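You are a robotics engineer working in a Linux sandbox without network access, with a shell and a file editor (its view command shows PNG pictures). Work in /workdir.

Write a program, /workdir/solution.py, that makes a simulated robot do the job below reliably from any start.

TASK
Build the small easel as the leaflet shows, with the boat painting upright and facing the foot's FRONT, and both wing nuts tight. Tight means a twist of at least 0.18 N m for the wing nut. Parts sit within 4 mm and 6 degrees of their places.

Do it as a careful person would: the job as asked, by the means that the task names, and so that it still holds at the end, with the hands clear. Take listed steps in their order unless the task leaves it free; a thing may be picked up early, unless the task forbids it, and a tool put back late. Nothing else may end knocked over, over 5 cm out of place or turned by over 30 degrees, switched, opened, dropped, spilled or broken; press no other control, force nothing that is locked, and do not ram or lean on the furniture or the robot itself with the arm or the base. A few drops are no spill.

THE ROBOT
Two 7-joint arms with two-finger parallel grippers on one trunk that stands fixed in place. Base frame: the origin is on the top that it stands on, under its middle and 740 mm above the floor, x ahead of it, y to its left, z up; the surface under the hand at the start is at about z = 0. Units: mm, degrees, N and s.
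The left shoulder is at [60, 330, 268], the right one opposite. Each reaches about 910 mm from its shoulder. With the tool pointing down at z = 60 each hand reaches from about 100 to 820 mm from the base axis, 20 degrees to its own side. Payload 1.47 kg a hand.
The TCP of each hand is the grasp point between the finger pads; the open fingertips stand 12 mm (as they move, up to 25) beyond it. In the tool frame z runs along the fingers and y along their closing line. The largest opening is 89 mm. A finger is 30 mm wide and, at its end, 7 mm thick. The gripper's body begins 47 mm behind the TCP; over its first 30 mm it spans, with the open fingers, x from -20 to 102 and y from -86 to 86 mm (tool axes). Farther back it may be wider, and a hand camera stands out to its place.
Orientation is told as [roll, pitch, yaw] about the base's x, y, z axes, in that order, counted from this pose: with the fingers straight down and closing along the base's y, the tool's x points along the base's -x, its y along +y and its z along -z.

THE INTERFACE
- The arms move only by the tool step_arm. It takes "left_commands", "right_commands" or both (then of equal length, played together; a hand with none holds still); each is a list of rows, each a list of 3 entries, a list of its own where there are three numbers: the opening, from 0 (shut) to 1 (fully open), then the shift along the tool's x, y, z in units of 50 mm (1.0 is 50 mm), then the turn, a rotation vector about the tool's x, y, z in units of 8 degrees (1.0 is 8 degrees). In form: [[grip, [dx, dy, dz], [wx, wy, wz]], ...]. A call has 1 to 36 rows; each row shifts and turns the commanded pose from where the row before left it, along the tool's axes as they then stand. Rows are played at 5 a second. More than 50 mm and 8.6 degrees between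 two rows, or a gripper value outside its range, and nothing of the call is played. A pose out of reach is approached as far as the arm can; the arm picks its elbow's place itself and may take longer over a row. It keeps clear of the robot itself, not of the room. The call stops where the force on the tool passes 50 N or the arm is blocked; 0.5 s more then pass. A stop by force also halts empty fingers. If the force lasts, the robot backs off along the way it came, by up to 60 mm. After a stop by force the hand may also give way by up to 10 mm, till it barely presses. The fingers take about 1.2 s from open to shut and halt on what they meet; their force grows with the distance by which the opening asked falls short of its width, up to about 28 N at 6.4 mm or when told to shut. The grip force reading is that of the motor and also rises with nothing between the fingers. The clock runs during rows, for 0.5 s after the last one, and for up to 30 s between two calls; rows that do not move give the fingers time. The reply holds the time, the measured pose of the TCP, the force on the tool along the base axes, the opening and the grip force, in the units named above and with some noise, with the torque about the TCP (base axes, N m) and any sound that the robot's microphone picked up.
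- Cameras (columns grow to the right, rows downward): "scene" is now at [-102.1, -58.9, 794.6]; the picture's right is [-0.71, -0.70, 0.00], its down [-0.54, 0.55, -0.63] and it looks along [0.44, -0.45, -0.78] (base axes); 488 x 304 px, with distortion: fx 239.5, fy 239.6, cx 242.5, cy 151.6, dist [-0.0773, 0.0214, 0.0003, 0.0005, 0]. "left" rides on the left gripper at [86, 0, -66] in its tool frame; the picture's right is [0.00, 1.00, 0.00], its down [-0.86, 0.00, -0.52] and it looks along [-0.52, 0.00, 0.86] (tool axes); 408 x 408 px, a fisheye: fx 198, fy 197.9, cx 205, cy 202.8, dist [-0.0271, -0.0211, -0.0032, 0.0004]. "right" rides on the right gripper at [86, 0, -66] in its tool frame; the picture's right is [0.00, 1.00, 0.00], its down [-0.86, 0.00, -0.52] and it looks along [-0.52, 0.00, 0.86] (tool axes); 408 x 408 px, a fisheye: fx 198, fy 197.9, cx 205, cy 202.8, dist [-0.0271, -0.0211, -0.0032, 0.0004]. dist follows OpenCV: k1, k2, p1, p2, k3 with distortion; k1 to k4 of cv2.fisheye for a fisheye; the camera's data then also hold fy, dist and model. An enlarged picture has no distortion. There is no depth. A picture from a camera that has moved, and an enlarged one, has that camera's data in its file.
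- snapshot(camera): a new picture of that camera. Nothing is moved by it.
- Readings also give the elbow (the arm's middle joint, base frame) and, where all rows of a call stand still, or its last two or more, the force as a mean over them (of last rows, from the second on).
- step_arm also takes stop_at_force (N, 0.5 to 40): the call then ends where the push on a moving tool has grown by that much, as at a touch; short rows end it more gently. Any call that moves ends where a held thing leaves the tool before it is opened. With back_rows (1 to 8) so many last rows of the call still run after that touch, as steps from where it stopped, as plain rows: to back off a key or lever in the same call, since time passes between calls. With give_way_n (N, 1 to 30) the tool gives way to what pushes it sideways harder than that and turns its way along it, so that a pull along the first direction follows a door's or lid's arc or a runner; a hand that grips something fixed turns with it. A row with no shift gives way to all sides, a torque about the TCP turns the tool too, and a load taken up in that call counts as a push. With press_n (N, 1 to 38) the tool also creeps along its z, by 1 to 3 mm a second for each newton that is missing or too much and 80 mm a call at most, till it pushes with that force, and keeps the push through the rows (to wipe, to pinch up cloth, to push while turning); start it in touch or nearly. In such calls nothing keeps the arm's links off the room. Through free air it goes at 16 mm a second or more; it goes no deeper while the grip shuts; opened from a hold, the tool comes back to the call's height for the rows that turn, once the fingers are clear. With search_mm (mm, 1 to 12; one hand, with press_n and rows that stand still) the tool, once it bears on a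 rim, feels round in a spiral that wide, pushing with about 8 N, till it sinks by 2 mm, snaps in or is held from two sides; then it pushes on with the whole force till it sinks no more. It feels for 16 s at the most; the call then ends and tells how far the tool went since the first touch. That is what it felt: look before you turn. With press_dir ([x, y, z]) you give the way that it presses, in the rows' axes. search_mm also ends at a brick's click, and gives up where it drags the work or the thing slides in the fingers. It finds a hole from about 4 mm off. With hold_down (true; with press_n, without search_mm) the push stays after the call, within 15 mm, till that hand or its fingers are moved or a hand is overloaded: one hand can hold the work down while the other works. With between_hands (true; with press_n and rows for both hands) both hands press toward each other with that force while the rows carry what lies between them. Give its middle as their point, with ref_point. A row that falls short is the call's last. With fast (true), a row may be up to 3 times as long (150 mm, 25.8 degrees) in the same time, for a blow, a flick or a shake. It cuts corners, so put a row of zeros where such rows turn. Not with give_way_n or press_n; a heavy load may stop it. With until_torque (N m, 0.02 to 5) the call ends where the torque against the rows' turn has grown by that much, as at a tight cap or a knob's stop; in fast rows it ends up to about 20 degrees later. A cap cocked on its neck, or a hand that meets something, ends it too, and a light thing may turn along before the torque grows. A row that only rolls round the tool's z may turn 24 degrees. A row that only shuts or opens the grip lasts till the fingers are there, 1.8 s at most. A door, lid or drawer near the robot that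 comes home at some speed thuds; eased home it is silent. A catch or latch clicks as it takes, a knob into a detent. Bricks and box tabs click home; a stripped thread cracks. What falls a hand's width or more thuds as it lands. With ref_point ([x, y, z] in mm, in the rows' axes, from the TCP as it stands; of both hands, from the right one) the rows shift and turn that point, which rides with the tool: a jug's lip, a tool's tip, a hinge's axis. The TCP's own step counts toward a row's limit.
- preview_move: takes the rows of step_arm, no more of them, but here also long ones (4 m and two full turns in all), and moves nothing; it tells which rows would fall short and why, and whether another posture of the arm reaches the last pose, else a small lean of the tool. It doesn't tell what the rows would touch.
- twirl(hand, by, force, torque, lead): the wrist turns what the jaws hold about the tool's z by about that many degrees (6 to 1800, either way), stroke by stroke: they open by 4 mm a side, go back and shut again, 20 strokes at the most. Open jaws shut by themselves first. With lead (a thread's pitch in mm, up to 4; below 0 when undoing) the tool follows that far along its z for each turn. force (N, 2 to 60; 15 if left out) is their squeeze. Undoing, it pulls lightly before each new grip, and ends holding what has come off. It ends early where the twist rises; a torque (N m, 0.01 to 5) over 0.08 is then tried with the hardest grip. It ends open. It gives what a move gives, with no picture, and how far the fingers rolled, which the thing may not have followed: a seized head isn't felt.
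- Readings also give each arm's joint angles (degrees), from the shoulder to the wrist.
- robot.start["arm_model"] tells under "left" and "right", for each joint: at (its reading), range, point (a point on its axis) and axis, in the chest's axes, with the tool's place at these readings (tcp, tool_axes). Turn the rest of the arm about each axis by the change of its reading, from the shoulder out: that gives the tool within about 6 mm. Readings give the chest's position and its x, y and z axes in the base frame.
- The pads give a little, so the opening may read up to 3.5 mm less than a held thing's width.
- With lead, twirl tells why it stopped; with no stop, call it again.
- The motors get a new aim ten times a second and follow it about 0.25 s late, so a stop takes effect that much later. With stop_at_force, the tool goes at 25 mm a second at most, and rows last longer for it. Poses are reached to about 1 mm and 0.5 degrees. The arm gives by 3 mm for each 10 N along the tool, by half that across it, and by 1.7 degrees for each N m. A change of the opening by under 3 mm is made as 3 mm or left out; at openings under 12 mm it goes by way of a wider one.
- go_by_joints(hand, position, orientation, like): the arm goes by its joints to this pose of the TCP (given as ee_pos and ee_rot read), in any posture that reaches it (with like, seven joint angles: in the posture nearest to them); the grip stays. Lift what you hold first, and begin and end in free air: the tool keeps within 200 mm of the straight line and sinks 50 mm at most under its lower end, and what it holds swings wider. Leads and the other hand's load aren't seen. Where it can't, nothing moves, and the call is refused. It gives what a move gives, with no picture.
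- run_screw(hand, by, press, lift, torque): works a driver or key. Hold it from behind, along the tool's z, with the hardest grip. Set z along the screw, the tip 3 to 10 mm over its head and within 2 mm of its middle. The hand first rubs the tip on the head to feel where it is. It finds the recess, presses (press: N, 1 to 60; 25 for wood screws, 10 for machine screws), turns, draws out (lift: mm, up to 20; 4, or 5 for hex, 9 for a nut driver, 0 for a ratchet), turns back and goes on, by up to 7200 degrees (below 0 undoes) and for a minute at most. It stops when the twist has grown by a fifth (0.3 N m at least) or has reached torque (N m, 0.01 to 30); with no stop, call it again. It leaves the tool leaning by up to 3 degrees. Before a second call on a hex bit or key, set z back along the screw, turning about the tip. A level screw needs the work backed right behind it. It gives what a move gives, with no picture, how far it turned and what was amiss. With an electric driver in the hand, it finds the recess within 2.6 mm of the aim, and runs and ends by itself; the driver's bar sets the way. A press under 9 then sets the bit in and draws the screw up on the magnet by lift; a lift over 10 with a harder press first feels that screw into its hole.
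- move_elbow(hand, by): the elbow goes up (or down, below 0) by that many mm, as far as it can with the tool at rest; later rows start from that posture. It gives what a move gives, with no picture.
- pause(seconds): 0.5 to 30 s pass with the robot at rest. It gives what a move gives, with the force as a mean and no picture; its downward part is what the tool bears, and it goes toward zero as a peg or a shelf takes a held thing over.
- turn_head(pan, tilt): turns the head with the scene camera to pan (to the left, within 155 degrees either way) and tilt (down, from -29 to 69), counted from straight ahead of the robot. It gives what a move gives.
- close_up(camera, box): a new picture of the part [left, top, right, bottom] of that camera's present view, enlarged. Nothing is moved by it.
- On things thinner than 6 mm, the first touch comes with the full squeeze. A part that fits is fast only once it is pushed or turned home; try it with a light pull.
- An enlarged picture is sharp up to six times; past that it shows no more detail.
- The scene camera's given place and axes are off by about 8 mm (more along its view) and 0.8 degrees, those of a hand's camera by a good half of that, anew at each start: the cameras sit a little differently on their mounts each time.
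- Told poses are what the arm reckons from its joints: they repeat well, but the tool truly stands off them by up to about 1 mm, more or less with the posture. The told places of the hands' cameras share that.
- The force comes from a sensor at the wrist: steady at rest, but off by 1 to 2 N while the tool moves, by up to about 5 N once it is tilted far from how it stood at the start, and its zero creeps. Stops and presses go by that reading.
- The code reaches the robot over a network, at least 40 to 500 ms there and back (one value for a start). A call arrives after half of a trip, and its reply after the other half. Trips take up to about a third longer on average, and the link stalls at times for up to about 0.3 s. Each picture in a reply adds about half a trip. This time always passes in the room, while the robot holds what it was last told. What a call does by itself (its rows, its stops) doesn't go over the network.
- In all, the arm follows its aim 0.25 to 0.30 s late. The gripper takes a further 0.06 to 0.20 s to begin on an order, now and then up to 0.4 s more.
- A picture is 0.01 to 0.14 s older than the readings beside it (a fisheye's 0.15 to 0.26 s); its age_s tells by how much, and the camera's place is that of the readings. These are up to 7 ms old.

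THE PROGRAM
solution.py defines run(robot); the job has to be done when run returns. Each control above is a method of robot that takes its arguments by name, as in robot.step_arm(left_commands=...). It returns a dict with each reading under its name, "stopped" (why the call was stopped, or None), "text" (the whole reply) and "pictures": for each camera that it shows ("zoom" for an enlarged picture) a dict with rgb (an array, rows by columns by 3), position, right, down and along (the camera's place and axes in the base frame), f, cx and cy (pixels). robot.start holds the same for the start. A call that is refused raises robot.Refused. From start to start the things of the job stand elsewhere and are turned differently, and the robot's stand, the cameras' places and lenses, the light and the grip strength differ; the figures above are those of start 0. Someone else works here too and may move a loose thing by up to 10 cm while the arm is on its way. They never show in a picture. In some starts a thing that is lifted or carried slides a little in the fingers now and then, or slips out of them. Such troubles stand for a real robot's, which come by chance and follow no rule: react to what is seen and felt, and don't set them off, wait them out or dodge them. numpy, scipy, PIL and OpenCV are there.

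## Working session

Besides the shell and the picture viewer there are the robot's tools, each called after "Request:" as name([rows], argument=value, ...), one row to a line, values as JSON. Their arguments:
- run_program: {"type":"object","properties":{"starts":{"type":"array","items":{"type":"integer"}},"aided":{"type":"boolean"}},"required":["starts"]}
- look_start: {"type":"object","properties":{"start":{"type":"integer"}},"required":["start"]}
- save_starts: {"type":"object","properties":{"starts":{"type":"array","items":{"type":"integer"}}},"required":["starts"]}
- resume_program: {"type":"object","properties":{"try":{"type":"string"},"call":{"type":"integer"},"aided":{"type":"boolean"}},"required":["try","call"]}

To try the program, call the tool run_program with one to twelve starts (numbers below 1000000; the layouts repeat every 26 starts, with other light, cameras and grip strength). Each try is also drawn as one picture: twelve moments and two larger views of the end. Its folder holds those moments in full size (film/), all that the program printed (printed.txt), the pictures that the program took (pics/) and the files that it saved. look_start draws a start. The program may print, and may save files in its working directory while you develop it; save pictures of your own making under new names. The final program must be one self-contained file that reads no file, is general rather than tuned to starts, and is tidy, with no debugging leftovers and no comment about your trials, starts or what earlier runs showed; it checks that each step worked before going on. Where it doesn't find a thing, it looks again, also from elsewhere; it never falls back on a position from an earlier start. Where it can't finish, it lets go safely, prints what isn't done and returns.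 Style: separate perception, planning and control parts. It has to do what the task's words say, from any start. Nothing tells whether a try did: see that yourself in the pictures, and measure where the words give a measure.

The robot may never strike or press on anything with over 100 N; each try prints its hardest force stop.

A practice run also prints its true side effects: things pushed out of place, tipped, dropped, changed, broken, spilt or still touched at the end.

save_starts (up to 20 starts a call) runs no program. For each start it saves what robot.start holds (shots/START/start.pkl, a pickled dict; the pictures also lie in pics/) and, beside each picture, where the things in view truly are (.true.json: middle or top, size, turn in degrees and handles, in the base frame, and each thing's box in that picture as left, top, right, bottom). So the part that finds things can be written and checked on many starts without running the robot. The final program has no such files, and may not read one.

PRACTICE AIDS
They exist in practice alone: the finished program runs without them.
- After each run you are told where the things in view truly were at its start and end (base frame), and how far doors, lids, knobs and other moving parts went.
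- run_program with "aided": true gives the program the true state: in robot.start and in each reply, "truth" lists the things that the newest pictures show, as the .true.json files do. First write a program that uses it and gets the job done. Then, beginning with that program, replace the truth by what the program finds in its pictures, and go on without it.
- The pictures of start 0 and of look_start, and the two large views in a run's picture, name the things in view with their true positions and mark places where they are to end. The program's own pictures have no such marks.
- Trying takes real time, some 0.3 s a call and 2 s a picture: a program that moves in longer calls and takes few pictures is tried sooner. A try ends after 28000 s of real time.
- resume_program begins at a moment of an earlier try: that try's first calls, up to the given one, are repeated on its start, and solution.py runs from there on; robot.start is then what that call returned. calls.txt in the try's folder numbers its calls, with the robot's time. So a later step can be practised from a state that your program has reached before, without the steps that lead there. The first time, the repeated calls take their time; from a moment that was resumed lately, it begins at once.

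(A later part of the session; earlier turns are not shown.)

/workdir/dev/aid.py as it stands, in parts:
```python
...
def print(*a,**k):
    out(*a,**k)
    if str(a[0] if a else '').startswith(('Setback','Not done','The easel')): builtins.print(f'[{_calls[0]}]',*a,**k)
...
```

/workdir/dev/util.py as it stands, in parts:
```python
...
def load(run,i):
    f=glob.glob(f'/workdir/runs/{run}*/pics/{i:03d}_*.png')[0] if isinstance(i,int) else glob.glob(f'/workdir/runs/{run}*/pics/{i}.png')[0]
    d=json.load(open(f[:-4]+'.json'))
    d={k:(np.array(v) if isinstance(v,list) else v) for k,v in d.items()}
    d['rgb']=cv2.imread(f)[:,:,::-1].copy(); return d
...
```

```bash
cd /workdir/dev; cat src/g_planning.py
```

```text
# ======================================================================================
# Planning, part 2: free ways, grasps and places to look from
# ======================================================================================

TABLE = Boxes.of([box(-2000, 2000, -2000, 2000, -100, 0)])
PARKED = np.array([-25.0, -30, 0, 105, 0, 105, -25])
HOVER = 55
SWIVELS = (0, 35, -35, 65, -65)
LIFT = 45
# The poses in which the left hand holds a long part by its end, to roll it over.
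CLUTCHES = [pose((335, 55, 190), np.c_[Z, -X, -Y]) @ turn(Z, roll) for roll in range(0, 360, 90)]


def raised(T, height):
    return shift(z=height) @ T


def line(A, B, step=8.0):
    """Poses along the straight way between two poses."""
    distance, angle = apart(A, B)
    return np.array([between(A, B, share) for share in np.linspace(0, 1, int(max(distance / step, angle / 4)) + 2)])


def trunk_boxes(working, idle):
    """What the working arm must not meet of the robot: its own pedestal, the head's mast and the parked arm."""
    pedestals = [box(x - 22, x + 22, y - 22, y + 22, 0, z + 20) for x, y, z in (working.shoulder, idle.shoulder)]
    parked = idle.links(PARKED) + hand_boxes(WIDEST).at(idle.forward(PARKED)[0])
    return Boxes.of(pedestals + [box(-10, 10, -10, 10, 0, 900)], radius=42) + parked.at(np.eye(4), 22)


def nearest_place(scene, kind, T):
    return min(scene.free_places(kind), key=lambda place: apart(scene.foot.pose @ place, T)[0])


def letting_go(kind, grasp, target):
    """The tool's pose for leaving a thing in the target pose.

    A wing nut that was taken from the side is left tipped on its rim, from where it falls upright.
    """
    tool = target @ grasp.tool
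    if kind is not NUT or tool[2, 2] < -0.4:
        return tool
    rim = pose(target[:3, 3] + 8.5 * tool[:3, 2])
    return rim @ turn(np.cross(Z, tool[:3, 2]), 32) @ inverse(rim) @ tool


@dataclass
class Transfer:
    """How to bring a thing to a target pose: the grasp, the jaws' opening round it, and the postures over both ends.

    Without an `entry` posture the thing is not lifted but pulled over the table.
    """

    thing: Thing
    target: np.ndarray
    grasp: Grasp
    opening: float
    hover: np.ndarray
    entry: np.ndarray
    cost: float


@dataclass
class Outlook:
    """A part's turn in a rehearsal: a planner for the scene as it would be then, the part's double in it, and the cost."""

    planner: 'Planner'
    double: Thing
    cost: float

    def cost_from(self, T, moved=None):
        """The cost of building the part in if it, or another thing of the scene, lay in this pose."""
        scene = self.planner.scene
        moved = moved or self.double
        before = [thing.pose for thing in scene]
        scene.move(moved, T)
        transfer = self.planner.fitting(self.double)
        for thing, earlier in zip(scene, before):
            thing.pose = earlier
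        return transfer.cost if transfer else np.inf


class Planner:
    """Plans for one arm among the things on the table."""

    SLACK = 14
    ROOM = 16
    FINGER_ROOM = 18
    AWKWARD = 8

    def __init__(self, chain, trunk, scene):
        self.chain, self.trunk, self.scene = chain, trunk, scene
        self.fog = Boxes.of([])
        self.known = {}
        self.shunned = []
        self.ground = np.vstack([ring(60, 0, *chain.shoulder[:2] * [1, side]) for side in (1, -1)])[:, :2]

    def among(self, scene):
        """A planner for the same arm at the same table, with other things on it."""
        planner = Planner(self.chain, self.trunk, scene)
        planner.ground = self.ground
        return planner

    def extend_ground(self):
        """The table is sure to reach from the robot's pedestals to wherever a thing has been seen on it."""
        points = np.vstack([self.ground] + [thing.corners[:, :2] for thing in self.scene])
        self.ground = points[ConvexHull(points).vertices]

    def beyond(self, points):
        """How far the points lie outside the sure part of the table."""
        borders = ConvexHull(self.ground).equations
        return (points[..., :2] @ borders[:, :2].T + borders[:, 2]).max(-1)

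    def expect_unknown(self, height):
        """Keep off everything up to this height, all round the arm's pedestal, for what may stand there unseen."""
        sides = [shift(*self.chain.shoulder[:2]) @ turn(Z, angle) for angle in range(0, 360, 90)]
        self.fog = Boxes.of([box(180, 2000, -2000, 2000, 0, height)] if height else []).at(sides)

    def things(self, without=()):
        """The boxes of the table, which comes first, and of the things."""
        return sum((thing.kind.shape.boxes.at(thing.pose, thing.doubt) for thing in self.scene if thing not in without), TABLE)

    def obstacles(self, without=()):
        return self.things(without) + self.fog

    def tool_room(self, tools, bulk, obstacles):
        """The room that is left round `bulk`, boxes that ride with the tool, at each of the poses."""
        return bulk.at(tools).gaps(obstacles + self.trunk).reshape(-1, len(bulk.radii)).min(1)

    def arm_room(self, postures, obstacles):
        """The room round the arm's links in each of the postures."""
        count = len(np.atleast_2d(postures))
        return self.chain.links(postures).gaps(obstacles + self.trunk[1:]).reshape(-1, count).min(0)

    def strain(self, postures):
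        """A cost that grows toward the joints' limits, the stretched arm and the folded wrist."""
        q = np.atleast_2d(postures)
        excess = [45 - self.chain.slack(q), 0.5 * (q[:, 3] - 150), 45 - q[:, 3], q[:, 5] - 105, -35 - q[:, 5],
                  0.5 * (np.abs(q[:, 4]) - 75), 0.6 * (22 - np.abs(q[:, 5])), 0.3 * np.abs(q[:, 2])]
        return (np.maximum(excess, 0) / 8).sum(0)

    def allowed(self, postures):
        q = np.atleast_2d(postures)
        return (self.chain.slack(q) > self.SLACK) & (q[:, 3] > 30) & (q[:, 3] < 177) & (q[:, 1] > -80) & (q[:, 5] < 132)

    def can_follow(self, tools, posture, obstacles):
        """The postures in which the arm follows the poses from about this one, or None if it can't."""
        q, reached = self.chain.solve(tools, np.tile(posture, (len(tools), 1)))
        steady = np.abs(np.diff(q, axis=0)).max(initial=0) < 25
        return q if reached.all() and steady and self.allowed(q).all() and self.arm_room(q, obstacles).min() > 0 else None

    def posture_for(self, tools, obstacles):
        """The easiest posture at the first pose from which the arm can follow all of them, and its strain."""
        best = None, np.inf
        for swivel in SWIVELS:
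            options, reached = self.chain.postures(tools[0], swivel)
            ways = [self.can_follow(tools, posture, obstacles) for posture in options[reached]]
            best = min([best] + [(q[0], self.strain(q).max()) for q in ways if q is not None], key=lambda way: way[1])
            if best[1] < self.AWKWARD or not (swivel or reached.any()):
                break
        return best

    def escape(self, tool, bulk, obstacles, posture=None):
        """The end of a short straight way out into free room, or None."""
        here = self.tool_room(tool, bulk, obstacles)[0]
        if here >= self.ROOM:
            return tool
        inward = unit((self.chain.shoulder - tool[:3, 3]) * [1, 1, 0])
        sideways = [unit(Z * rise + side) for rise in (0.7, 0.1) for side in ring(1, 0, count=12)]
        for direction in [Z, -tool[:3, 2], unit(Z + inward)] + sideways:
            tools = np.array([pose(direction * length) @ tool for length in range(0, 260, 5)])
            room = self.tool_room(tools, bulk, obstacles)
            free = np.argmax(room >= self.ROOM)
            if free and room[:free].min() > min(here - 0.5, 1.5):
                if posture is None or self.can_follow(tools[:free + 1], posture, TABLE) is not None:
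                    return tools[free]
        return None

    def _waypoints(self, posture):
        """Postures with the tool higher up, nearer to the shoulder or farther off, and to either side."""
        tool = self.chain.forward(posture)[0][0]
        reach = (tool[:3, 3] - self.chain.shoulder) * [1, 1, 0]
        steps = [*itertools.product((50, 110, 180, 260, 340), (0, 0.15, 0.35, -0.4), [0]),
                 *itertools.product((0, 120, 240), (0.03, 0.2), (-110, 110))]
        tools = np.array([pose(Z * rise - share * reach + aside * np.cross(Z, unit(reach))) @ tool for rise, share, aside in steps])
        q, ok = self.chain.solve(tools, np.tile(posture, (len(tools), 1)))
        return q[ok & self.allowed(q)]

    def route(self, start, goal, bulk, obstacles, laden):
        """Postures by way of which the arm gets from one posture to another, or None. A load is kept over the table."""
        nodes = np.vstack([start, goal, *map(self._waypoints, (start, goal, (start + goal) / 2))])
        tools = self.chain.forward(nodes)[0]
        places = tools[:, :3, 3]
        lengths = np.linalg.norm(nodes[:, None] - nodes, axis=2) + 0.3 * np.linalg.norm(places[:, None] - places, axis=2) + 15
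        if laden:
            halfway = self.chain.forward((nodes[:, None] + nodes).reshape(-1, 7) / 2)[0][:, :3, 3].reshape(len(nodes), -1, 3)
            outside = np.maximum(self.beyond(halfway), np.add.outer(*[self.beyond(places) / 2] * 2))
            lengths *= 1 + np.maximum(outside + 40, 0) / 40
        ends_room = self.tool_room(tools[:2], bulk, obstacles)

        def wanted(points):
            away = np.linalg.norm(points[:, None] - places[:2], axis=2)
            return np.minimum(np.minimum(ends_room - 1, 6) + 0.15 * away, self.ROOM).min(1)

        def free(a, b):
            count = int(np.abs(nodes[a] - nodes[b]) @ [12, 12, 6, 8, 4, 5, 2.5] / 22) + 3
            q = np.linspace(nodes[a], nodes[b], count)
            passed = self.chain.forward(q)[0]
            return ((self.tool_room(passed, bulk, obstacles) >= wanted(passed[:, :3, 3])).all()
                    and self.arm_room(q, obstacles).min() > min(0, self.arm_room(start, obstacles)[0] - 1))

        cramped = self.tool_room(tools, bulk, obstacles) < wanted(places)
        lengths[cramped] = lengths[:, cramped] = np.inf
        checked = set()
        for _ in range(600):
            total, before = dijkstra(lengths, indices=0, return_predecessors=True)
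            if not np.isfinite(total[1]):
                break
            path = [1]
            while path[0]:
                path.insert(0, before[path[0]])
            for a, b in sorted(zip(path, path[1:]), key=min):
                if (a, b) not in checked and not free(a, b):
                    lengths[a, b] = lengths[b, a] = np.inf
                    lengths[[a, b]] += 3
                    break
                checked.add((a, b))
            else:
                return nodes[path[1:]]
        return None

    def way(self, start, goal, bulk, obstacles, laden=False):
        """A whole way between two postures: a pose to leave by, postures to pass, and the last pose; or None."""
        ends = []
        for posture in (start, goal):
            tool = self.chain.forward(posture)[0][0]
            clear = self.escape(tool, bulk, obstacles, posture)
            clear = tool if clear is None else clear
            ends.append((tool, clear, self.chain.solve(clear, posture)[0][0]))
        postures = self.route(ends[0][2], ends[1][2], bulk, obstacles, laden)
        return None if postures is None else (ends[0][1], postures, ends[1][0])

    def _once(self, method, tool, obstacles, *more):
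        """The method's result for this tool pose among these obstacles, worked out only once."""
        key = method.__name__, (tool.round(2) + 0).tobytes(), hash(obstacles.frames.tobytes() + obstacles.radii.tobytes())
            self.known[key] = method(tool, obstacles, *more)

    def picking(self, tool, obstacles, width):
        """The jaws' opening, the posture over the thing and a cost for taking hold in this pose; None if it won't do."""
        if tool[2, 2] > -0.4:
            return None
        if self.tool_room(tool, hand_boxes(width), obstacles)[0] < 0.5:
            return None
        way = line(raised(tool, HOVER), tool)
        for narrowness, spare in enumerate((22, 14, 9, 6)):
            opening = min(width + spare, WIDEST)
            if self.tool_room(way, hand_boxes(opening), obstacles[1:]).min() > min(spare / 4, 3):
                posture, strain = self.posture_for(way, obstacles)
                return None if posture is None else (opening, posture, strain + narrowness + 12 * abs(tool[2, 1]))
        return None

    def placing(self, tool, obstacles, width, kind, target):
        """The posture over the target and a cost for letting go in this pose; None if it won't do."""
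        opened = hand_boxes(min(width + 8, WIDEST))
        if self.tool_room(tool, opened, obstacles)[0] < 0.3:
            return None
        for_good = min(apart(self.scene.foot.pose @ place, target)[0] for place in kind.places) < 5
        if not for_good:
            way = line(raised(tool, HOVER), tool)
        else:
            above = raised(tool, kind.travel)
            way = np.vstack([line(kind.waiting(target) @ inverse(target) @ tool, above), line(above, tool)])
        room = self.tool_room(way, hand_boxes(width), obstacles[1:]).min()
        posture, strain = self.posture_for(way, obstacles) if room > 0.3 else (None, 0)
        bulk = hand_boxes(width) + kind.shape.boxes.at(inverse(tool) @ target)
        if (posture is None or self.escape(tool, opened, obstacles + kind.shape.boxes.at(target)) is None
                or self.escape(way[0], bulk, obstacles, posture) is None):
            return None
        if kind is NUT and for_good:
            strain += abs(self.chain.roll(posture) + 90) / 15
        return posture, strain + max(0, 4 - room) / 4

    def wariness(self, tool):
        """A cost for tool poses that have led to trouble before."""
        return sum(cost for T, cost in self.shunned if max(apart(tool, T)) < 6)

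    def headroom(self, thing):
        """How far the thing can be lifted straight up."""
        rises = np.arange(0, LIFT + 10, 5)
        room = thing.kind.shape.boxes.at([raised(thing.pose, rise) for rise in rises]).gaps(self.things([thing])[1:])
        room = room.reshape(len(rises), -1).min(1)
        blocked = room < min(room[0], 0) - 1
        return rises[blocked.argmax()] - 10 if blocked.any() else LIFT

    def picks(self, thing, grasps, obstacles):
        """The grasps by which the thing can be taken, the better ones first, each with what `picking` tells."""
        for grasp in sorted(grasps, key=lambda grasp: grasp.cost):
            tool = thing.pose @ grasp.tool
            pick = self._once(self.picking, tool, obstacles, grasp.width)
            if pick:
                yield grasp, pick[0], pick[1], pick[2] + self.wariness(tool)

    def placings(self, kind, grasp, targets, obstacles):
        """The targets at which a thing can be let go from this grasp, each with what `placing` tells."""
        for target in targets:
            tool = letting_go(kind, grasp, target)
            place = self._once(self.placing, tool, obstacles, grasp.width, kind, target)
            if place:
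                yield target, place[0], place[1] + self.wariness(tool)

    def transfer(self, thing, targets, grasps):
        """The best way to bring the thing to one of the target poses, or None."""
        obstacles, headroom = self.obstacles([thing]), self.headroom(thing)
        best = None
        for grasp, opening, hover, taking in self.picks(thing, grasps, obstacles) if headroom > 0 else ():
            if best and grasp.cost >= best.cost - 0.3:
                break
            if not best or grasp.cost + taking < best.cost:
                for target, entry, leaving in self.placings(thing.kind, grasp, targets, obstacles):
                    cost = grasp.cost + taking + leaving + np.abs(hover - entry).max() / 300
                    if not best or cost < best.cost:
                        best = Transfer(thing, target, grasp, opening, hover, entry, cost)
        return best and replace(best, cost=best.cost + self.AWKWARD * (headroom < LIFT))

    def targets(self, kind):
        turns = [turn(Z, angle) for angle in range(0, 360, 20)] if kind is NUT else kind.twins
        return [self.scene.foot.pose @ place @ T for place in self.scene.free_places(kind) for T in turns]

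    def fitting(self, thing):
        """The best way to build the thing in from where it lies, or None."""
        return self.transfer(thing, self.targets(thing.kind), thing.kind.grasps)

    def passable(self, transfer):
        """Whether there is a way for the arm between the transfer's ends, with the thing in hand."""
        thing, grasp = transfer.thing, transfer.grasp
        bulk = hand_boxes(grasp.width) + thing.kind.shape.boxes.at(inverse(grasp.tool))
        return self.way(transfer.hover, transfer.entry, bulk, self.obstacles([thing])) is not None

    def next_fitting(self, kind):
        """The best way to build in any loose part of this kind, or None."""
        for _ in range(6):
            best = min(filter(None, map(self.fitting, self.scene.loose(kind))), key=lambda transfer: transfer.cost, default=None)
            if best is None or self.passable(best):
                return best
            self.shunned.append((best.target @ best.grasp.tool, 3))
        return None

    def rehearse(self):
        """Go through the remaining steps in thought; returns an outlook for each part, in their order."""
        outlooks = {}
        scene = self.scene.copy()
        for kind in itertools.takewhile(lambda kind: scene.loose(kind), scene.steps_left()):
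            planner = self.among(scene)
            transfer = planner.next_fitting(kind)
            double = transfer.thing if transfer else min(scene.loose(kind), key=lambda thing: np.linalg.norm(thing.middle - self.chain.shoulder))
            outlooks[self.scene[scene.index(double)]] = Outlook(planner, double, transfer.cost if transfer else np.inf)
            place = nearest_place(scene, kind, transfer.target if transfer else double.pose)
            built = Thing(kind, scene.foot.pose @ place, 0.5, place)
            scene = Scene(built if thing is double else replace(thing) for thing in scene)
        return outlooks

    def free_spots(self, thing, reserved, rest):
        """Poses in which the thing would lie clear of the others and of the finished easel, the handiest first."""
        kind, shoulder = thing.kind, self.chain.shoulder
        grid = np.array(list(itertools.product(np.arange(100, 800, 25.0), np.arange(-900, 400, 25.0))))
        reach = np.linalg.norm(grid - shoulder[:2], axis=1)
        lying = np.array([kind.resting(0, 0, yaw, rest) for yaw in range(0, 360 // kind.likeness(rest), 20)])
        spots = np.array([shift(*place) @ lying for place in grid[(reach > 240) & (reach < 700)]]).reshape(-1, 4, 4)
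        bounds = np.c_[kind.shape.corners.min(0), kind.shape.corners.max(0)]
        corners = box_corners(bounds) @ spots[:, :3, :3].transpose(0, 2, 1) + spots[:, None, :3, 3]
        spots = spots[self.beyond(corners).max(1) < 0]
        easel = sum((part.shape.boxes.at(self.scene.foot.pose @ part.places, 15) for part in (LEDGE, UPRIGHT)), self.trunk)
        room = Boxes.of([bounds]).at(spots).gaps(self.obstacles([thing])[1:] + easel + reserved, 50)
        middles = spots[:, :3, :3] @ kind.shape.middle + spots[:, :3, 3]
        effort = (np.linalg.norm(middles - thing.middle, axis=1) / 4 - 3 * room
                  + np.abs(np.linalg.norm(middles - shoulder, axis=1) - 540) / 3)
        order = np.argsort(effort)
        spots = spots[order[room[order] > 12]]
        return [*spots[:12], *spots[12::max(len(spots) // 60, 1)]]

    def carrying(self, thing, outlook, cost, reserved=Boxes.of([])):
        """A way to carry the thing to where building it in costs less than `cost`, or None.

        A cup or a wing nut that lies upside down can only be turned onto its side at first.
        """
        kind, later = thing.kind, outlook.planner
        grasps = [pick[0] for pick in itertools.islice(self.picks(thing, kind.grasps + kind.carries, self.obstacles([thing])), 30)]
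        targets, obstacles = later.targets(kind), later.obstacles([outlook.double])
        if not any(grasp.cost + effort < cost for grasp in kind.grasps for _, _, effort in later.placings(kind, grasp, targets, obstacles)):
            return None
        overturned = kind in (NUT, CUP) and thing.pose[2, 2] < -0.4
        best, least = None, np.inf
        for spot in self.free_spots(thing, reserved, int(overturned)) if grasps else ():
            onward = 0 if overturned else outlook.cost_from(spot)
            transfer = self.transfer(thing, [spot @ twin for twin in kind.twins], grasps) if onward < min(cost, least) else None
            if transfer and onward + transfer.cost / 2 < least and self.passable(transfer):
                best, least = transfer, onward + transfer.cost / 2 - 0.7
                if least < 2.3:
                    break
        return best

    def laying_down(self, thing, grasp):
        """The posture over a free spot for the thing in hand, and its pose there; or None."""
        spots = [spot @ twin for spot in self.free_spots(thing, Boxes.of([]), 0) for twin in thing.kind.twins]
        ways = itertools.islice(self.placings(thing.kind, grasp, spots, self.obstacles([thing])), 10)
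        return next(((entry, target) for target, entry, _ in sorted(ways, key=lambda way: way[2])), None)

    def beside_left_hand(self):
        """A planner that keeps clear of the left hand in all its rolls."""
        planner = self.among(self.scene)
        planner.fog, planner.shunned = hand_boxes(70).at(CLUTCHES), self.shunned
        return planner

    def handing_over(self, thing):
        """How to bring a long part that lies the wrong way up to where the left hand can take its end; or None."""
        poses = [clutch @ inverse(end.tool) for clutch in CLUTCHES for end in thing.kind.ends]
        targets = [T for T in poses if T[2, :3] @ thing.pose[2, :3] > 0.7]
        return self.beside_left_hand().transfer(thing, targets, thing.kind.rolled) if targets else None

    def taking_back(self, thing, tool):
        """The grasp on a part in the left hand that is nearest to this pose of the tool, or None."""
        planner = self.beside_left_hand()
        picks = planner.picks(thing, thing.kind.grasps + thing.kind.carries, planner.obstacles([thing]))
        grasps = [pick[0] for pick in picks]
        return min(grasps, key=lambda grasp: grasp.cost + apart(tool, thing.pose @ grasp.tool)[1] / 12, default=None)

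    def pulls(self, thing, lengths, bends):
        """The ways to pull the thing over the table toward the robot, straight or in a bow of so many degrees a mm."""
        group = self.scene.with_riders(thing)
        obstacles = self.obstacles(group)
        parts = self.things([other for other in self.scene if other in group or other.kind not in LEAFLET_STEPS])[1:]
        inward = unit((self.chain.shoulder - thing.middle) * [1, 1, 0])
        for grasp, opening, hover, effort in itertools.islice(self.picks(thing, thing.kind.pulls, self.obstacles([thing])), 8):
            tool = thing.pose @ grasp.tool
            bulk = sum((other.kind.shape.boxes.at(inverse(tool) @ other.pose) for other in group), hand_boxes(opening))
            room = min(self.tool_room(tool, bulk, obstacles[1:])[0] - 0.5, 8)
            ahead = inward if grasp.closes else unit(-tool[:3, 2] * [1, 1, 0])
            slants, share = ((0, 35, -35, 65, -65), 1) if grasp.closes else ((0, 14, -14), 0.45)
            for slant, curl in itertools.product(slants, share * np.array(bends)):
                for length in lengths:
                    step = apply(turn(Z, slant + curl * length / 2), ahead) * length
                    moved = pose(thing.middle + step) @ turn(Z, curl * length) @ pose(-thing.middle)
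                    way = line(tool, moved @ tool, 15)
                    if unit(step) @ inward < 0.3 or self.tool_room(way, bulk, obstacles[1:]).min() < room:
                        break
                    crowding = thing.kind.shape.boxes.at(moved @ thing.pose).gaps(parts).min() < self.FINGER_ROOM
                    if not crowding and self.can_follow(way, hover, obstacles) is not None:
                        cost = grasp.cost + effort + length / 60 + 0.7 * bool(slant) + 0.7 * bool(curl)
                        yield Transfer(thing, moved @ thing.pose, grasp, opening, hover, None, cost)

    def pulling(self, thing, outlook):
        """The best pull after which a far part can be built in, or at least be lifted; or None."""
        obstacles = self.obstacles([thing])
        best, least = None, outlook.cost - 3
        for pull in sorted(self.pulls(thing, range(30, 220, 30), (0, 0.4, -0.4)), key=lambda pull: pull.cost):
            if pull.cost / 2 > least - 0.5:
                break
            picks = self.picks(replace(thing, pose=pull.target), thing.kind.grasps + thing.kind.carries, obstacles)
            lifting = min((grasp.cost + effort for grasp, _, _, effort in itertools.islice(picks, 4)), default=np.inf)
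            cost = min(outlook.cost_from(pull.target), self.AWKWARD + lifting) + pull.cost / 2
            if cost < least:
                best, least = pull, cost
        return best

    def pulling_easel(self, outlook):
        """A short pull on the easel's foot that brings a part's place within reach, or None."""
        pulls = list(self.pulls(self.scene.foot, [42], (0, 0.3, -0.3, 0.58, -0.58)))
        costs = [outlook.cost_from(pull.target, outlook.planner.scene.foot) + pull.cost / 4 for pull in pulls]
        return pulls[np.argmin(costs)] if min(costs, default=np.inf) < outlook.cost else None

    def room_needed(self, thing, outlooks):
        """The room that has to be free for the fingers round a part or, if it lies far off, for pulling it nearer."""
        alone = Scene(other for other in self.scene if other is thing or other not in outlooks)
        pull = self.among(alone).pulling(thing, outlooks[thing])
        if pull is None:
            return thing.kind.shape.boxes.at(thing.pose, self.FINGER_ROOM)
        moving = hand_boxes(pull.opening).at(pull.grasp.tool) + thing.kind.shape.boxes
        return moving.at(line(thing.pose, pull.target, 20), 10) + thing.kind.shape.boxes.at(pull.target, self.FINGER_ROOM)

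    def detour(self, thing, outlooks):
        """The next move that helps a part which could hardly be built in from where it lies, or None."""
        outlook = outlooks[thing]
        transfer = self.handing_over(thing) or self.carrying(thing, outlook, outlook.cost - 3) or self.pulling(thing, outlook)
        if transfer or outlook.planner.pulling(outlook.double, outlook) or (outlook.cost < np.inf and not thing.kind.pulls):
            return transfer
        room = self.room_needed(thing, outlooks)
        in_the_way = [other for other in outlooks if other is not thing and other.kind.shape.boxes.at(other.pose).gaps(room).min() < 0]
        return next(filter(None, (self.carrying(other, outlooks[other], 2 * self.AWKWARD, room) for other in in_the_way)), None)

    def preparation(self):
        """The next move that has to come before the next step, for its sake or a later one's; or None."""
        outlooks = self.rehearse()
        hindered = (thing for thing, outlook in outlooks.items() if outlook.cost > self.AWKWARD)
        transfer = next(filter(None, (self.detour(thing, outlooks) for thing in hindered)), None)
        first = next(iter(outlooks.values()), None)
        return transfer or (self.pulling_easel(first) if first and first.cost == np.inf else None)

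    def regripping(self, nut):
        """How to take hold again of a nut on its stud, with the wrist free to turn it on; or None."""
        picks = self.picks(nut, NUT.grasps, self.obstacles([nut, *self.scene.built(UPRIGHT)]))
        transfers = [Transfer(nut, nut.pose, grasp, opening, hover, None, abs(self.chain.roll(hover) + 10))
                     for grasp, opening, hover, _ in picks]
        return min(transfers, key=lambda transfer: transfer.cost, default=None)

    def stations(self, target, distance, slants, bulk, bearings=range(0, 360, 30)):
        """Postures from which the hand's camera has the target in plain sight, the easiest first.

        A slant is the angle between the line of sight and the vertical; above 0 the tool leans further than the camera.
        """
        obstacles = self.obstacles()
        eyes = np.array([pose(target) @ turn(Z, way) @ pose(axes=TOOL_DOWN) @ turn(Y, 31 - slant)
                         @ pose(axes=CAMERA[:3, :3]) @ shift(z=-distance) for slant in slants for way in bearings])
        tools = eyes @ inverse(CAMERA)
        near = target + unit(eyes[:, :3, 3] - target) * 75
        good = (self.tool_room(tools, bulk, obstacles) > self.ROOM) & (capsules(eyes[:, :3, 3], near, 4).gaps(self.things()) > 0)
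        if not good.any():
            return np.zeros((0, 7))
        q, reached = self.chain.postures(tools[good])
        q = q[reached]
        if len(q):
            q = q[self.allowed(q) & (self.arm_room(q, obstacles) > 5)]
        return q[np.argsort(self.strain(q), kind='stable')]
```

```bash
cd /workdir/dev; grep -E "#(1|2|3|24|25|26|27|28) |move|pulled|closed" ../runs/058_start150/log.txt | head -30 | cut -c1-170; cat mont.py; python - <<'E'
import cv2,numpy as np,glob
ims=[]
for r,n in (('058_start150',1),('058_start150',2),('058_start150',24),('058_start150',25),('058_start150',26),('058_start150',27),('056_start0',12)):
    im=cv2.imread(glob.glob(f'/workdir/runs/{r}/n{n:03d}_*.jpg')[0]); print(im.shape)
    for k in range(im.shape[1]//im.shape[0]): 
        t=cv2.resize(im[:,k*im.shape[0]:(k+1)*im.shape[0]],(400,400)); cv2.putText(t,str(n),(5,20),0,.7,(0,0,255),2); ims.append(t)
while len(ims)%4: ims.append(ims[0]*0)
cv2.imwrite('m.png',np.vstack([np.hstack(ims[i:i+4]) for i in range(0,len(ims),4)]))
E
```

```text
[111] sight#1 back rail sup 0.92 n 185 [ 0.01 -0.8  -0.11  0.    0.   -0.09]
[117] sight#2 back rail sup 0.84 n 86 [ 1.27 -2.36 -0.27  0.    0.   -0.01]
[119] closed 15.9 [ 0.1  0.4 -0.3] [-2.76  0.04 -0.43 -0.    0.01 -0.15]
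[131] socket#3 foot sup 1.00 n 458 [-0.34 -0.13  0.13  0.12 -0.03  0.06]
[197] closed 20.0 [-0.3 -0.1 -0.1] [ 0.51  0.61  0.23  0.07  0.02 -0.09]
[236] closed 20.0 [-0.1  0.3 -0.4] [-0.37 -0.23  0.15  0.13 -0.18 -0.03]
[260] move ledge True 5.66 [-12.  61.   0.  66. -15.  11.  18.]
[267] sight#24 ledge sup 0.92 n 594 [ 1.68 -2.98  0.04 -0.01  0.03  0.04]
[273] sight#25 ledge sup 0.77 n 232 [-1.15 -0.58 -0.07 -0.03 -0.   -0.43]
[275] pulled None [ 1.7 -0.5  3.1] 88.8
[280] sight#26 ledge sup 0.82 n 518 [ 8.2  -1.63  0.01 -0.01  0.02 -0.03]
[286] sight#27 ledge sup 0.72 n 692 [-0.57  2.4  -0.48 -0.02 -0.    0.03]
[292] sight#28 ledge sup 0.89 n 308 [-0.23  0.16 -0.69  0.05 -0.02  0.03]
[294] closed 54.0 [-0.8  0.2  0.3] [ 0.18 -0.06 -0.86 -0.1   0.12  0.04]
[334] closed 15.9 [-0.3  0.5  0. ] [-0.52  0.56 -0.55 -0.01 -0.17  0.04]
[378] closed 45.9 [-0.3  0.2 -0.1] [ 0.07 -0.25 -0.53 -0.11  0.02 -0.03]
[417] closed 24.0 [-0.7  0.2  0.4] [ 0.35 -0.35 -0.56  0.2  -0.18 -0.1 ]
[459] closed 4.1 [-0.5  0.1 -0.2] [ 0.16 -0.14 -0.26  0.19 -0.2  -0.16]
[574] closed 4.1 [-0.4  0.4 -0.2] [ 0.02  0.21 -0.78 -0.1  -0.01 -0.37]
[689] closed 36.7 [-0.8  0.4  0.8] [ 0.61 -0.64 -1.53 -1.09 -0.22 -2.04]
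[729] closed 34.3 [-0.4  0.   0.3] [ 0.91 -0.2  -1.65 -1.28  0.11 -1.68]
import sys,cv2,numpy as np
# mont.py out cols scale files...
out,cols,sc=sys.argv[1],int(sys.argv[2]),float(sys.argv[3])
ims=[]
for f in sys.argv[4:]:
    im=cv2.resize(cv2.imread(f),None,fx=sc,fy=sc,interpolation=cv2.INTER_CUBIC if sc>=1 else cv2.INTER_AREA)
    cv2.putText(im,f.split('/')[-1][:-4],(3,12),0,0.4,(0,255,255),1); ims.append(im)
H=max(i.shape[0] for i in ims);W=max(i.shape[1] for i in ims)
ims=[cv2.copyMakeBorder(i,0,H-i.shape[0],0,W-i.shape[1],0) for i in ims]
while len(ims)%cols: ims.append(ims[0]*0)
cv2.imwrite(out,np.vstack([np.hstack(ims[i:i+cols]) for i in range(0,len(ims),cols)]))
(612, 1224, 3)
(612, 612, 3)
(612, 1224, 3)
(612, 612, 3)
(612, 1224, 3)
(612, 1224, 3)
(612, 612, 3)
```

View /workdir/dev/m.png

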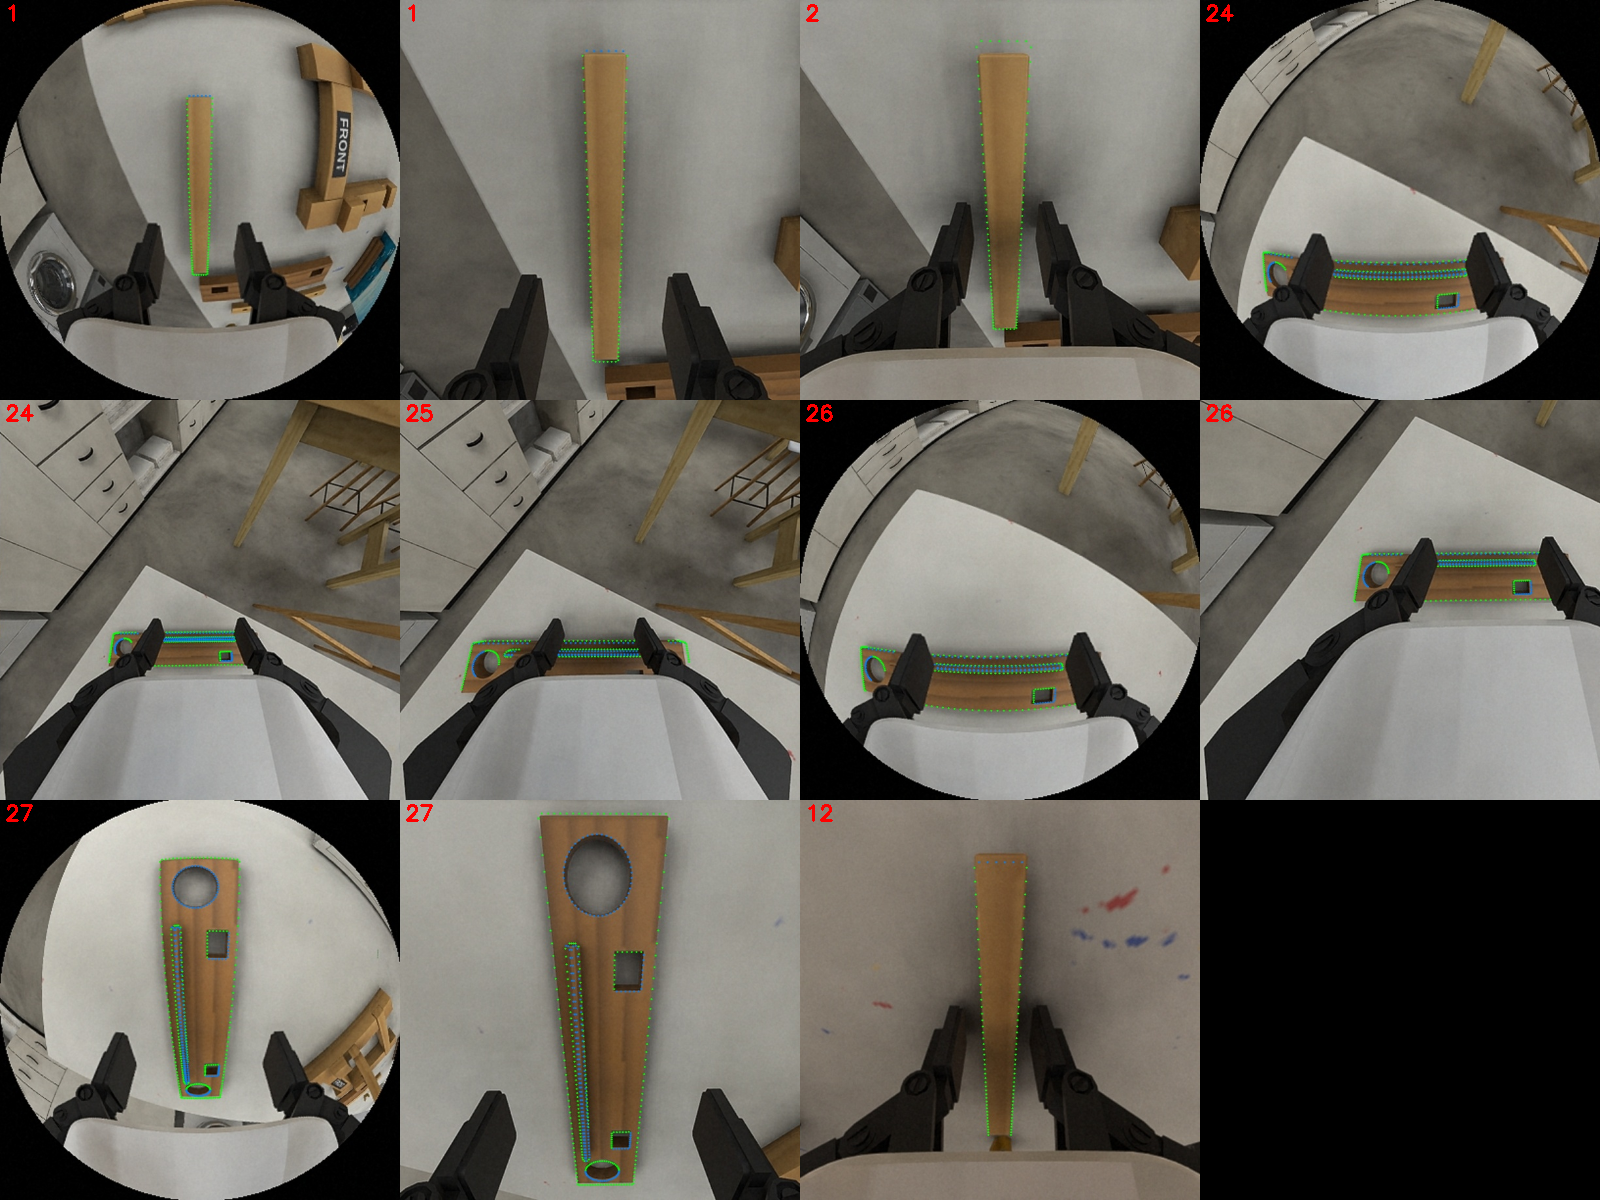

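```bash
cd /workdir/dev; python - <<'E'
import pickle,collections,numpy as np
np.set_printoptions(precision=2,suppress=True,linewidth=170)
rows=pickle.load(open('/tmp/tw.pkl','rb'))
S=collections.defaultdict(list)
for r in rows: S[r[0],r[1]].append(r)
for k in sorted(S):
    v=S[k]; W=np.array([w for r in v if len(r)>7 for w in r[7]])
    print(k,len(v),'sup',np.sort([r[4] for r in v])[:5], ('wrong',np.sort(W[:,0])[::-1][:8],len(W)) if len(W) else '')
E
grep -E "SETBACK|clamp" ../runs/058_start154/log.txt | cut -c1-150
```

```text
('back rail', 'conf') 9 sup [0.93 0.95 0.96 0.96 0.97] 
('back rail', 's0') 11 sup [0.91 0.95 0.96 0.96 0.97] ('wrong', array([0.82, 0.82, 0.82, 0.81, 0.8 , 0.8 , 0.8 , 0.8 ]), 44)
('back rail', 's1') 11 sup [0.9  0.91 0.95 0.96 0.99] ('wrong', array([0.93, 0.91, 0.91, 0.9 , 0.88, 0.88, 0.88, 0.87]), 44)
('back rail', 's2') 1 sup [0.99] 
('canvas clamp', 'conf') 8 sup [0.9  0.93 0.94 0.96 0.97] 
('canvas clamp', 's0') 15 sup [0.16 0.55 0.96 0.98 0.98] ('wrong', array([1.  , 1.  , 0.7 , 0.68, 0.68, 0.68, 0.68, 0.68]), 60)
('canvas clamp', 's1') 14 sup [0.56 0.59 0.96 0.98 0.99] ('wrong', array([1.  , 1.  , 1.  , 0.78, 0.77, 0.77, 0.77, 0.76]), 56)
('canvas clamp', 's2') 4 sup [0.56 0.99 1.   1.  ] 
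('dipper cup', 'conf') 14 sup [0.74 0.76 0.82 0.82 0.83] 
('dipper cup', 's0') 18 sup [0.78 0.78 0.81 0.81 0.81] 
('dipper cup', 's1') 18 sup [0.91 0.92 0.92 0.93 0.93] 
('head rail', 'conf') 8 sup [0.95 0.95 0.96 0.97 0.97] 
('head rail', 's0') 10 sup [0.96 0.99 1.   1.   1.  ] ('wrong', array([0.76, 0.76, 0.76, 0.75, 0.75, 0.75, 0.72, 0.72]), 40)
('head rail', 's1') 10 sup [1. 1. 1. 1. 1.] ('wrong', array([0.83, 0.81, 0.8 , 0.79, 0.79, 0.79, 0.78, 0.78]), 40)
('ledge', 'conf') 8 sup [0.7  0.74 0.79 0.8  0.82] 
('ledge', 's0') 14 sup [0.72 0.82 0.83 0.86 0.87] ('wrong', array([0.76, 0.71, 0.65, 0.63, 0.63, 0.61, 0.6 , 0.6 ]), 56)
('ledge', 's1') 14 sup [0.77 0.77 0.8  0.84 0.84] ('wrong', array([0.79, 0.75, 0.74, 0.73, 0.72, 0.7 , 0.68, 0.68]), 56)
('ledge', 's2') 5 sup [0.66 0.91 0.92 0.92 0.95] 
('painting', 'conf') 8 sup [0.89 0.91 0.95 0.95 0.95] 
('painting', 's0') 8 sup [0.82 0.85 0.86 0.87 0.89] 
('painting', 's1') 8 sup [0.87 0.94 0.94 0.94 0.96] 
('upright', 'conf') 18 sup [0.8  0.81 0.82 0.83 0.83] 
('upright', 's0') 21 sup [0.94 0.95 0.96 0.96 0.96] ('wrong', array([0.75, 0.74, 0.73, 0.73, 0.72, 0.72, 0.72, 0.72]), 84)
('upright', 's1') 21 sup [0.93 0.95 0.95 0.95 0.95] ('wrong', array([0.79, 0.74, 0.73, 0.73, 0.71, 0.7 , 0.68, 0.68]), 84)
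('upright', 's2') 1 sup [0.95] 
('wing nut', 'conf') 16 sup [0.33 0.35 0.43 0.54 0.58] 
('wing nut', 's0') 19 sup [0.92 0.92 0.93 0.93 0.94] 
('wing nut', 's1') 19 sup [0.97 0.99 0.99 1.   1.  ] 
('wing nut', 's2') 1 sup [0.88] 
[136] move canvas clamp False 0.26 [ 21.  12.   0. 128.  -0.  40. -24.]
[144] sight#5 canvas clamp sup 0.98 n 357 [-0.36 -0.42 -0.03  0.02 -0.02 -0.03]
[150] sight#6 canvas clamp sup 0.59 n 91 [-7.45 -0.51 -0.11  0.   -0.01 -1.32]
[157] hold#7 canvas clamp sup 0.68 n 52 [ 0.66  0.4   0.32  0.01 -0.03  0.05]
[166] sight#8 canvas clamp sup 0.56 n 174 [ 0.29  0.1  -0.14  0.   -0.01  0.19]
[402] plan canvas clamp 0.0 0.6 68 [ 73.  13.   0. 126.  -0.  40.  53.] [   5.   12.    0.   91.    0.   77. -127.]
[409] sight#45 canvas clamp sup 0.55 n 170 [-0.23  0.21 -0.13  0.   -0.01 -0.  ]
[415] sight#46 canvas clamp sup 0.56 n 87 [ 0.08 -0.26  0.02  0.   -0.    0.01]
[432] hold#49 canvas clamp sup 0.68 n 54 [-0.43 -0.37  0.14 -0.01  0.07 -0.06]
[440] SLID#50 canvas clamp sup 0.35 n 27 [-0.39 -0.36 -5.76 -0.01  7.18 -0.12]
Setback: the canvas clamp does not sit in the fingers as it should.
[440] SETBACK the canvas clamp does not sit in the fingers as it should None [ 599.4 -280.   222.6] 46.0
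       canvas clamp sup 0.99 merit 0.832 low -0.2 [238. 138.  11.] [0. 0. 1.]
       canvas clamp sup 0.98 merit 0.831 low -0.2 [238. 138.  11.] [0. 0. 1.]
       canvas clamp sup 0.98 merit 0.830 low -0.2 [238. 138.  11.] [0. 0. 1.]
       canvas clamp sup 0.83 merit 0.627 low -0.3 [238. 138.  11.] [-0. -0.  1.]
       canvas clamp sup 0.83 merit 0.625 low -0.3 [238. 138.  11.] [-0. -0.  1.]
       canvas clamp sup 0.99 merit 0.832 low -0.2 [238. 138.  11.] [0. 0. 1.]
       canvas clamp sup 0.99 merit 0.832 low -0.2 [238. 138.  11.] [0. 0. 1.]
       canvas clamp sup 0.99 merit 0.832 low -0.2 [238. 138.  11.] [0. 0. 1.]
       canvas clamp sup 0.83 merit 0.623 low -0.3 [238. 138.  11.] [-0. -0.  1.]
       canvas clamp sup 0.83 merit 0.627 low -0.3 [238. 138.  11.] [-0. -0.  1.]
[479] fallen canvas clamp 0.93 2 (array([238., 138.,  11.]), array([0., 0., 1.]))
[498] plan canvas clamp 0.0 0.97 68 [  69.   17.    0.  121.    0.   42. -133.] [ 5. 12.  0. 91.  0. 77. 53.]
[505] sight#51 canvas clamp sup 1.00 n 361 [ 0.03 -0.2  -0.07 -0.    0.02 -0.02]
[511] sight#52 canvas clamp sup 1.00 n 181 [-0.27 -0.27 -0.13  0.01 -0.02 -0.  ]
[528] hold#55 canvas clamp sup 1.00 n 92 [ 0.61  0.26 -0.08 -0.01  0.07 -0.06]
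[535] hold#56 canvas clamp sup 0.89 n 71 [-0.17 -0.01  0.09  0.02 -0.05 -0.06]
[540] sight#57 canvas clamp sup 0.90 n 272 [ 0.04 -0.27 -0.05 -0.01 -0.01 -0.07]
final canvas clamp 6 0.88 1065 [-0.5  0.   0.2 -0.  -0.1 -0.8] False
final canvas clamp 6 0.89 1065 [-0.3  0.4  0.1 -0.  -0.1 -0.2] False
```

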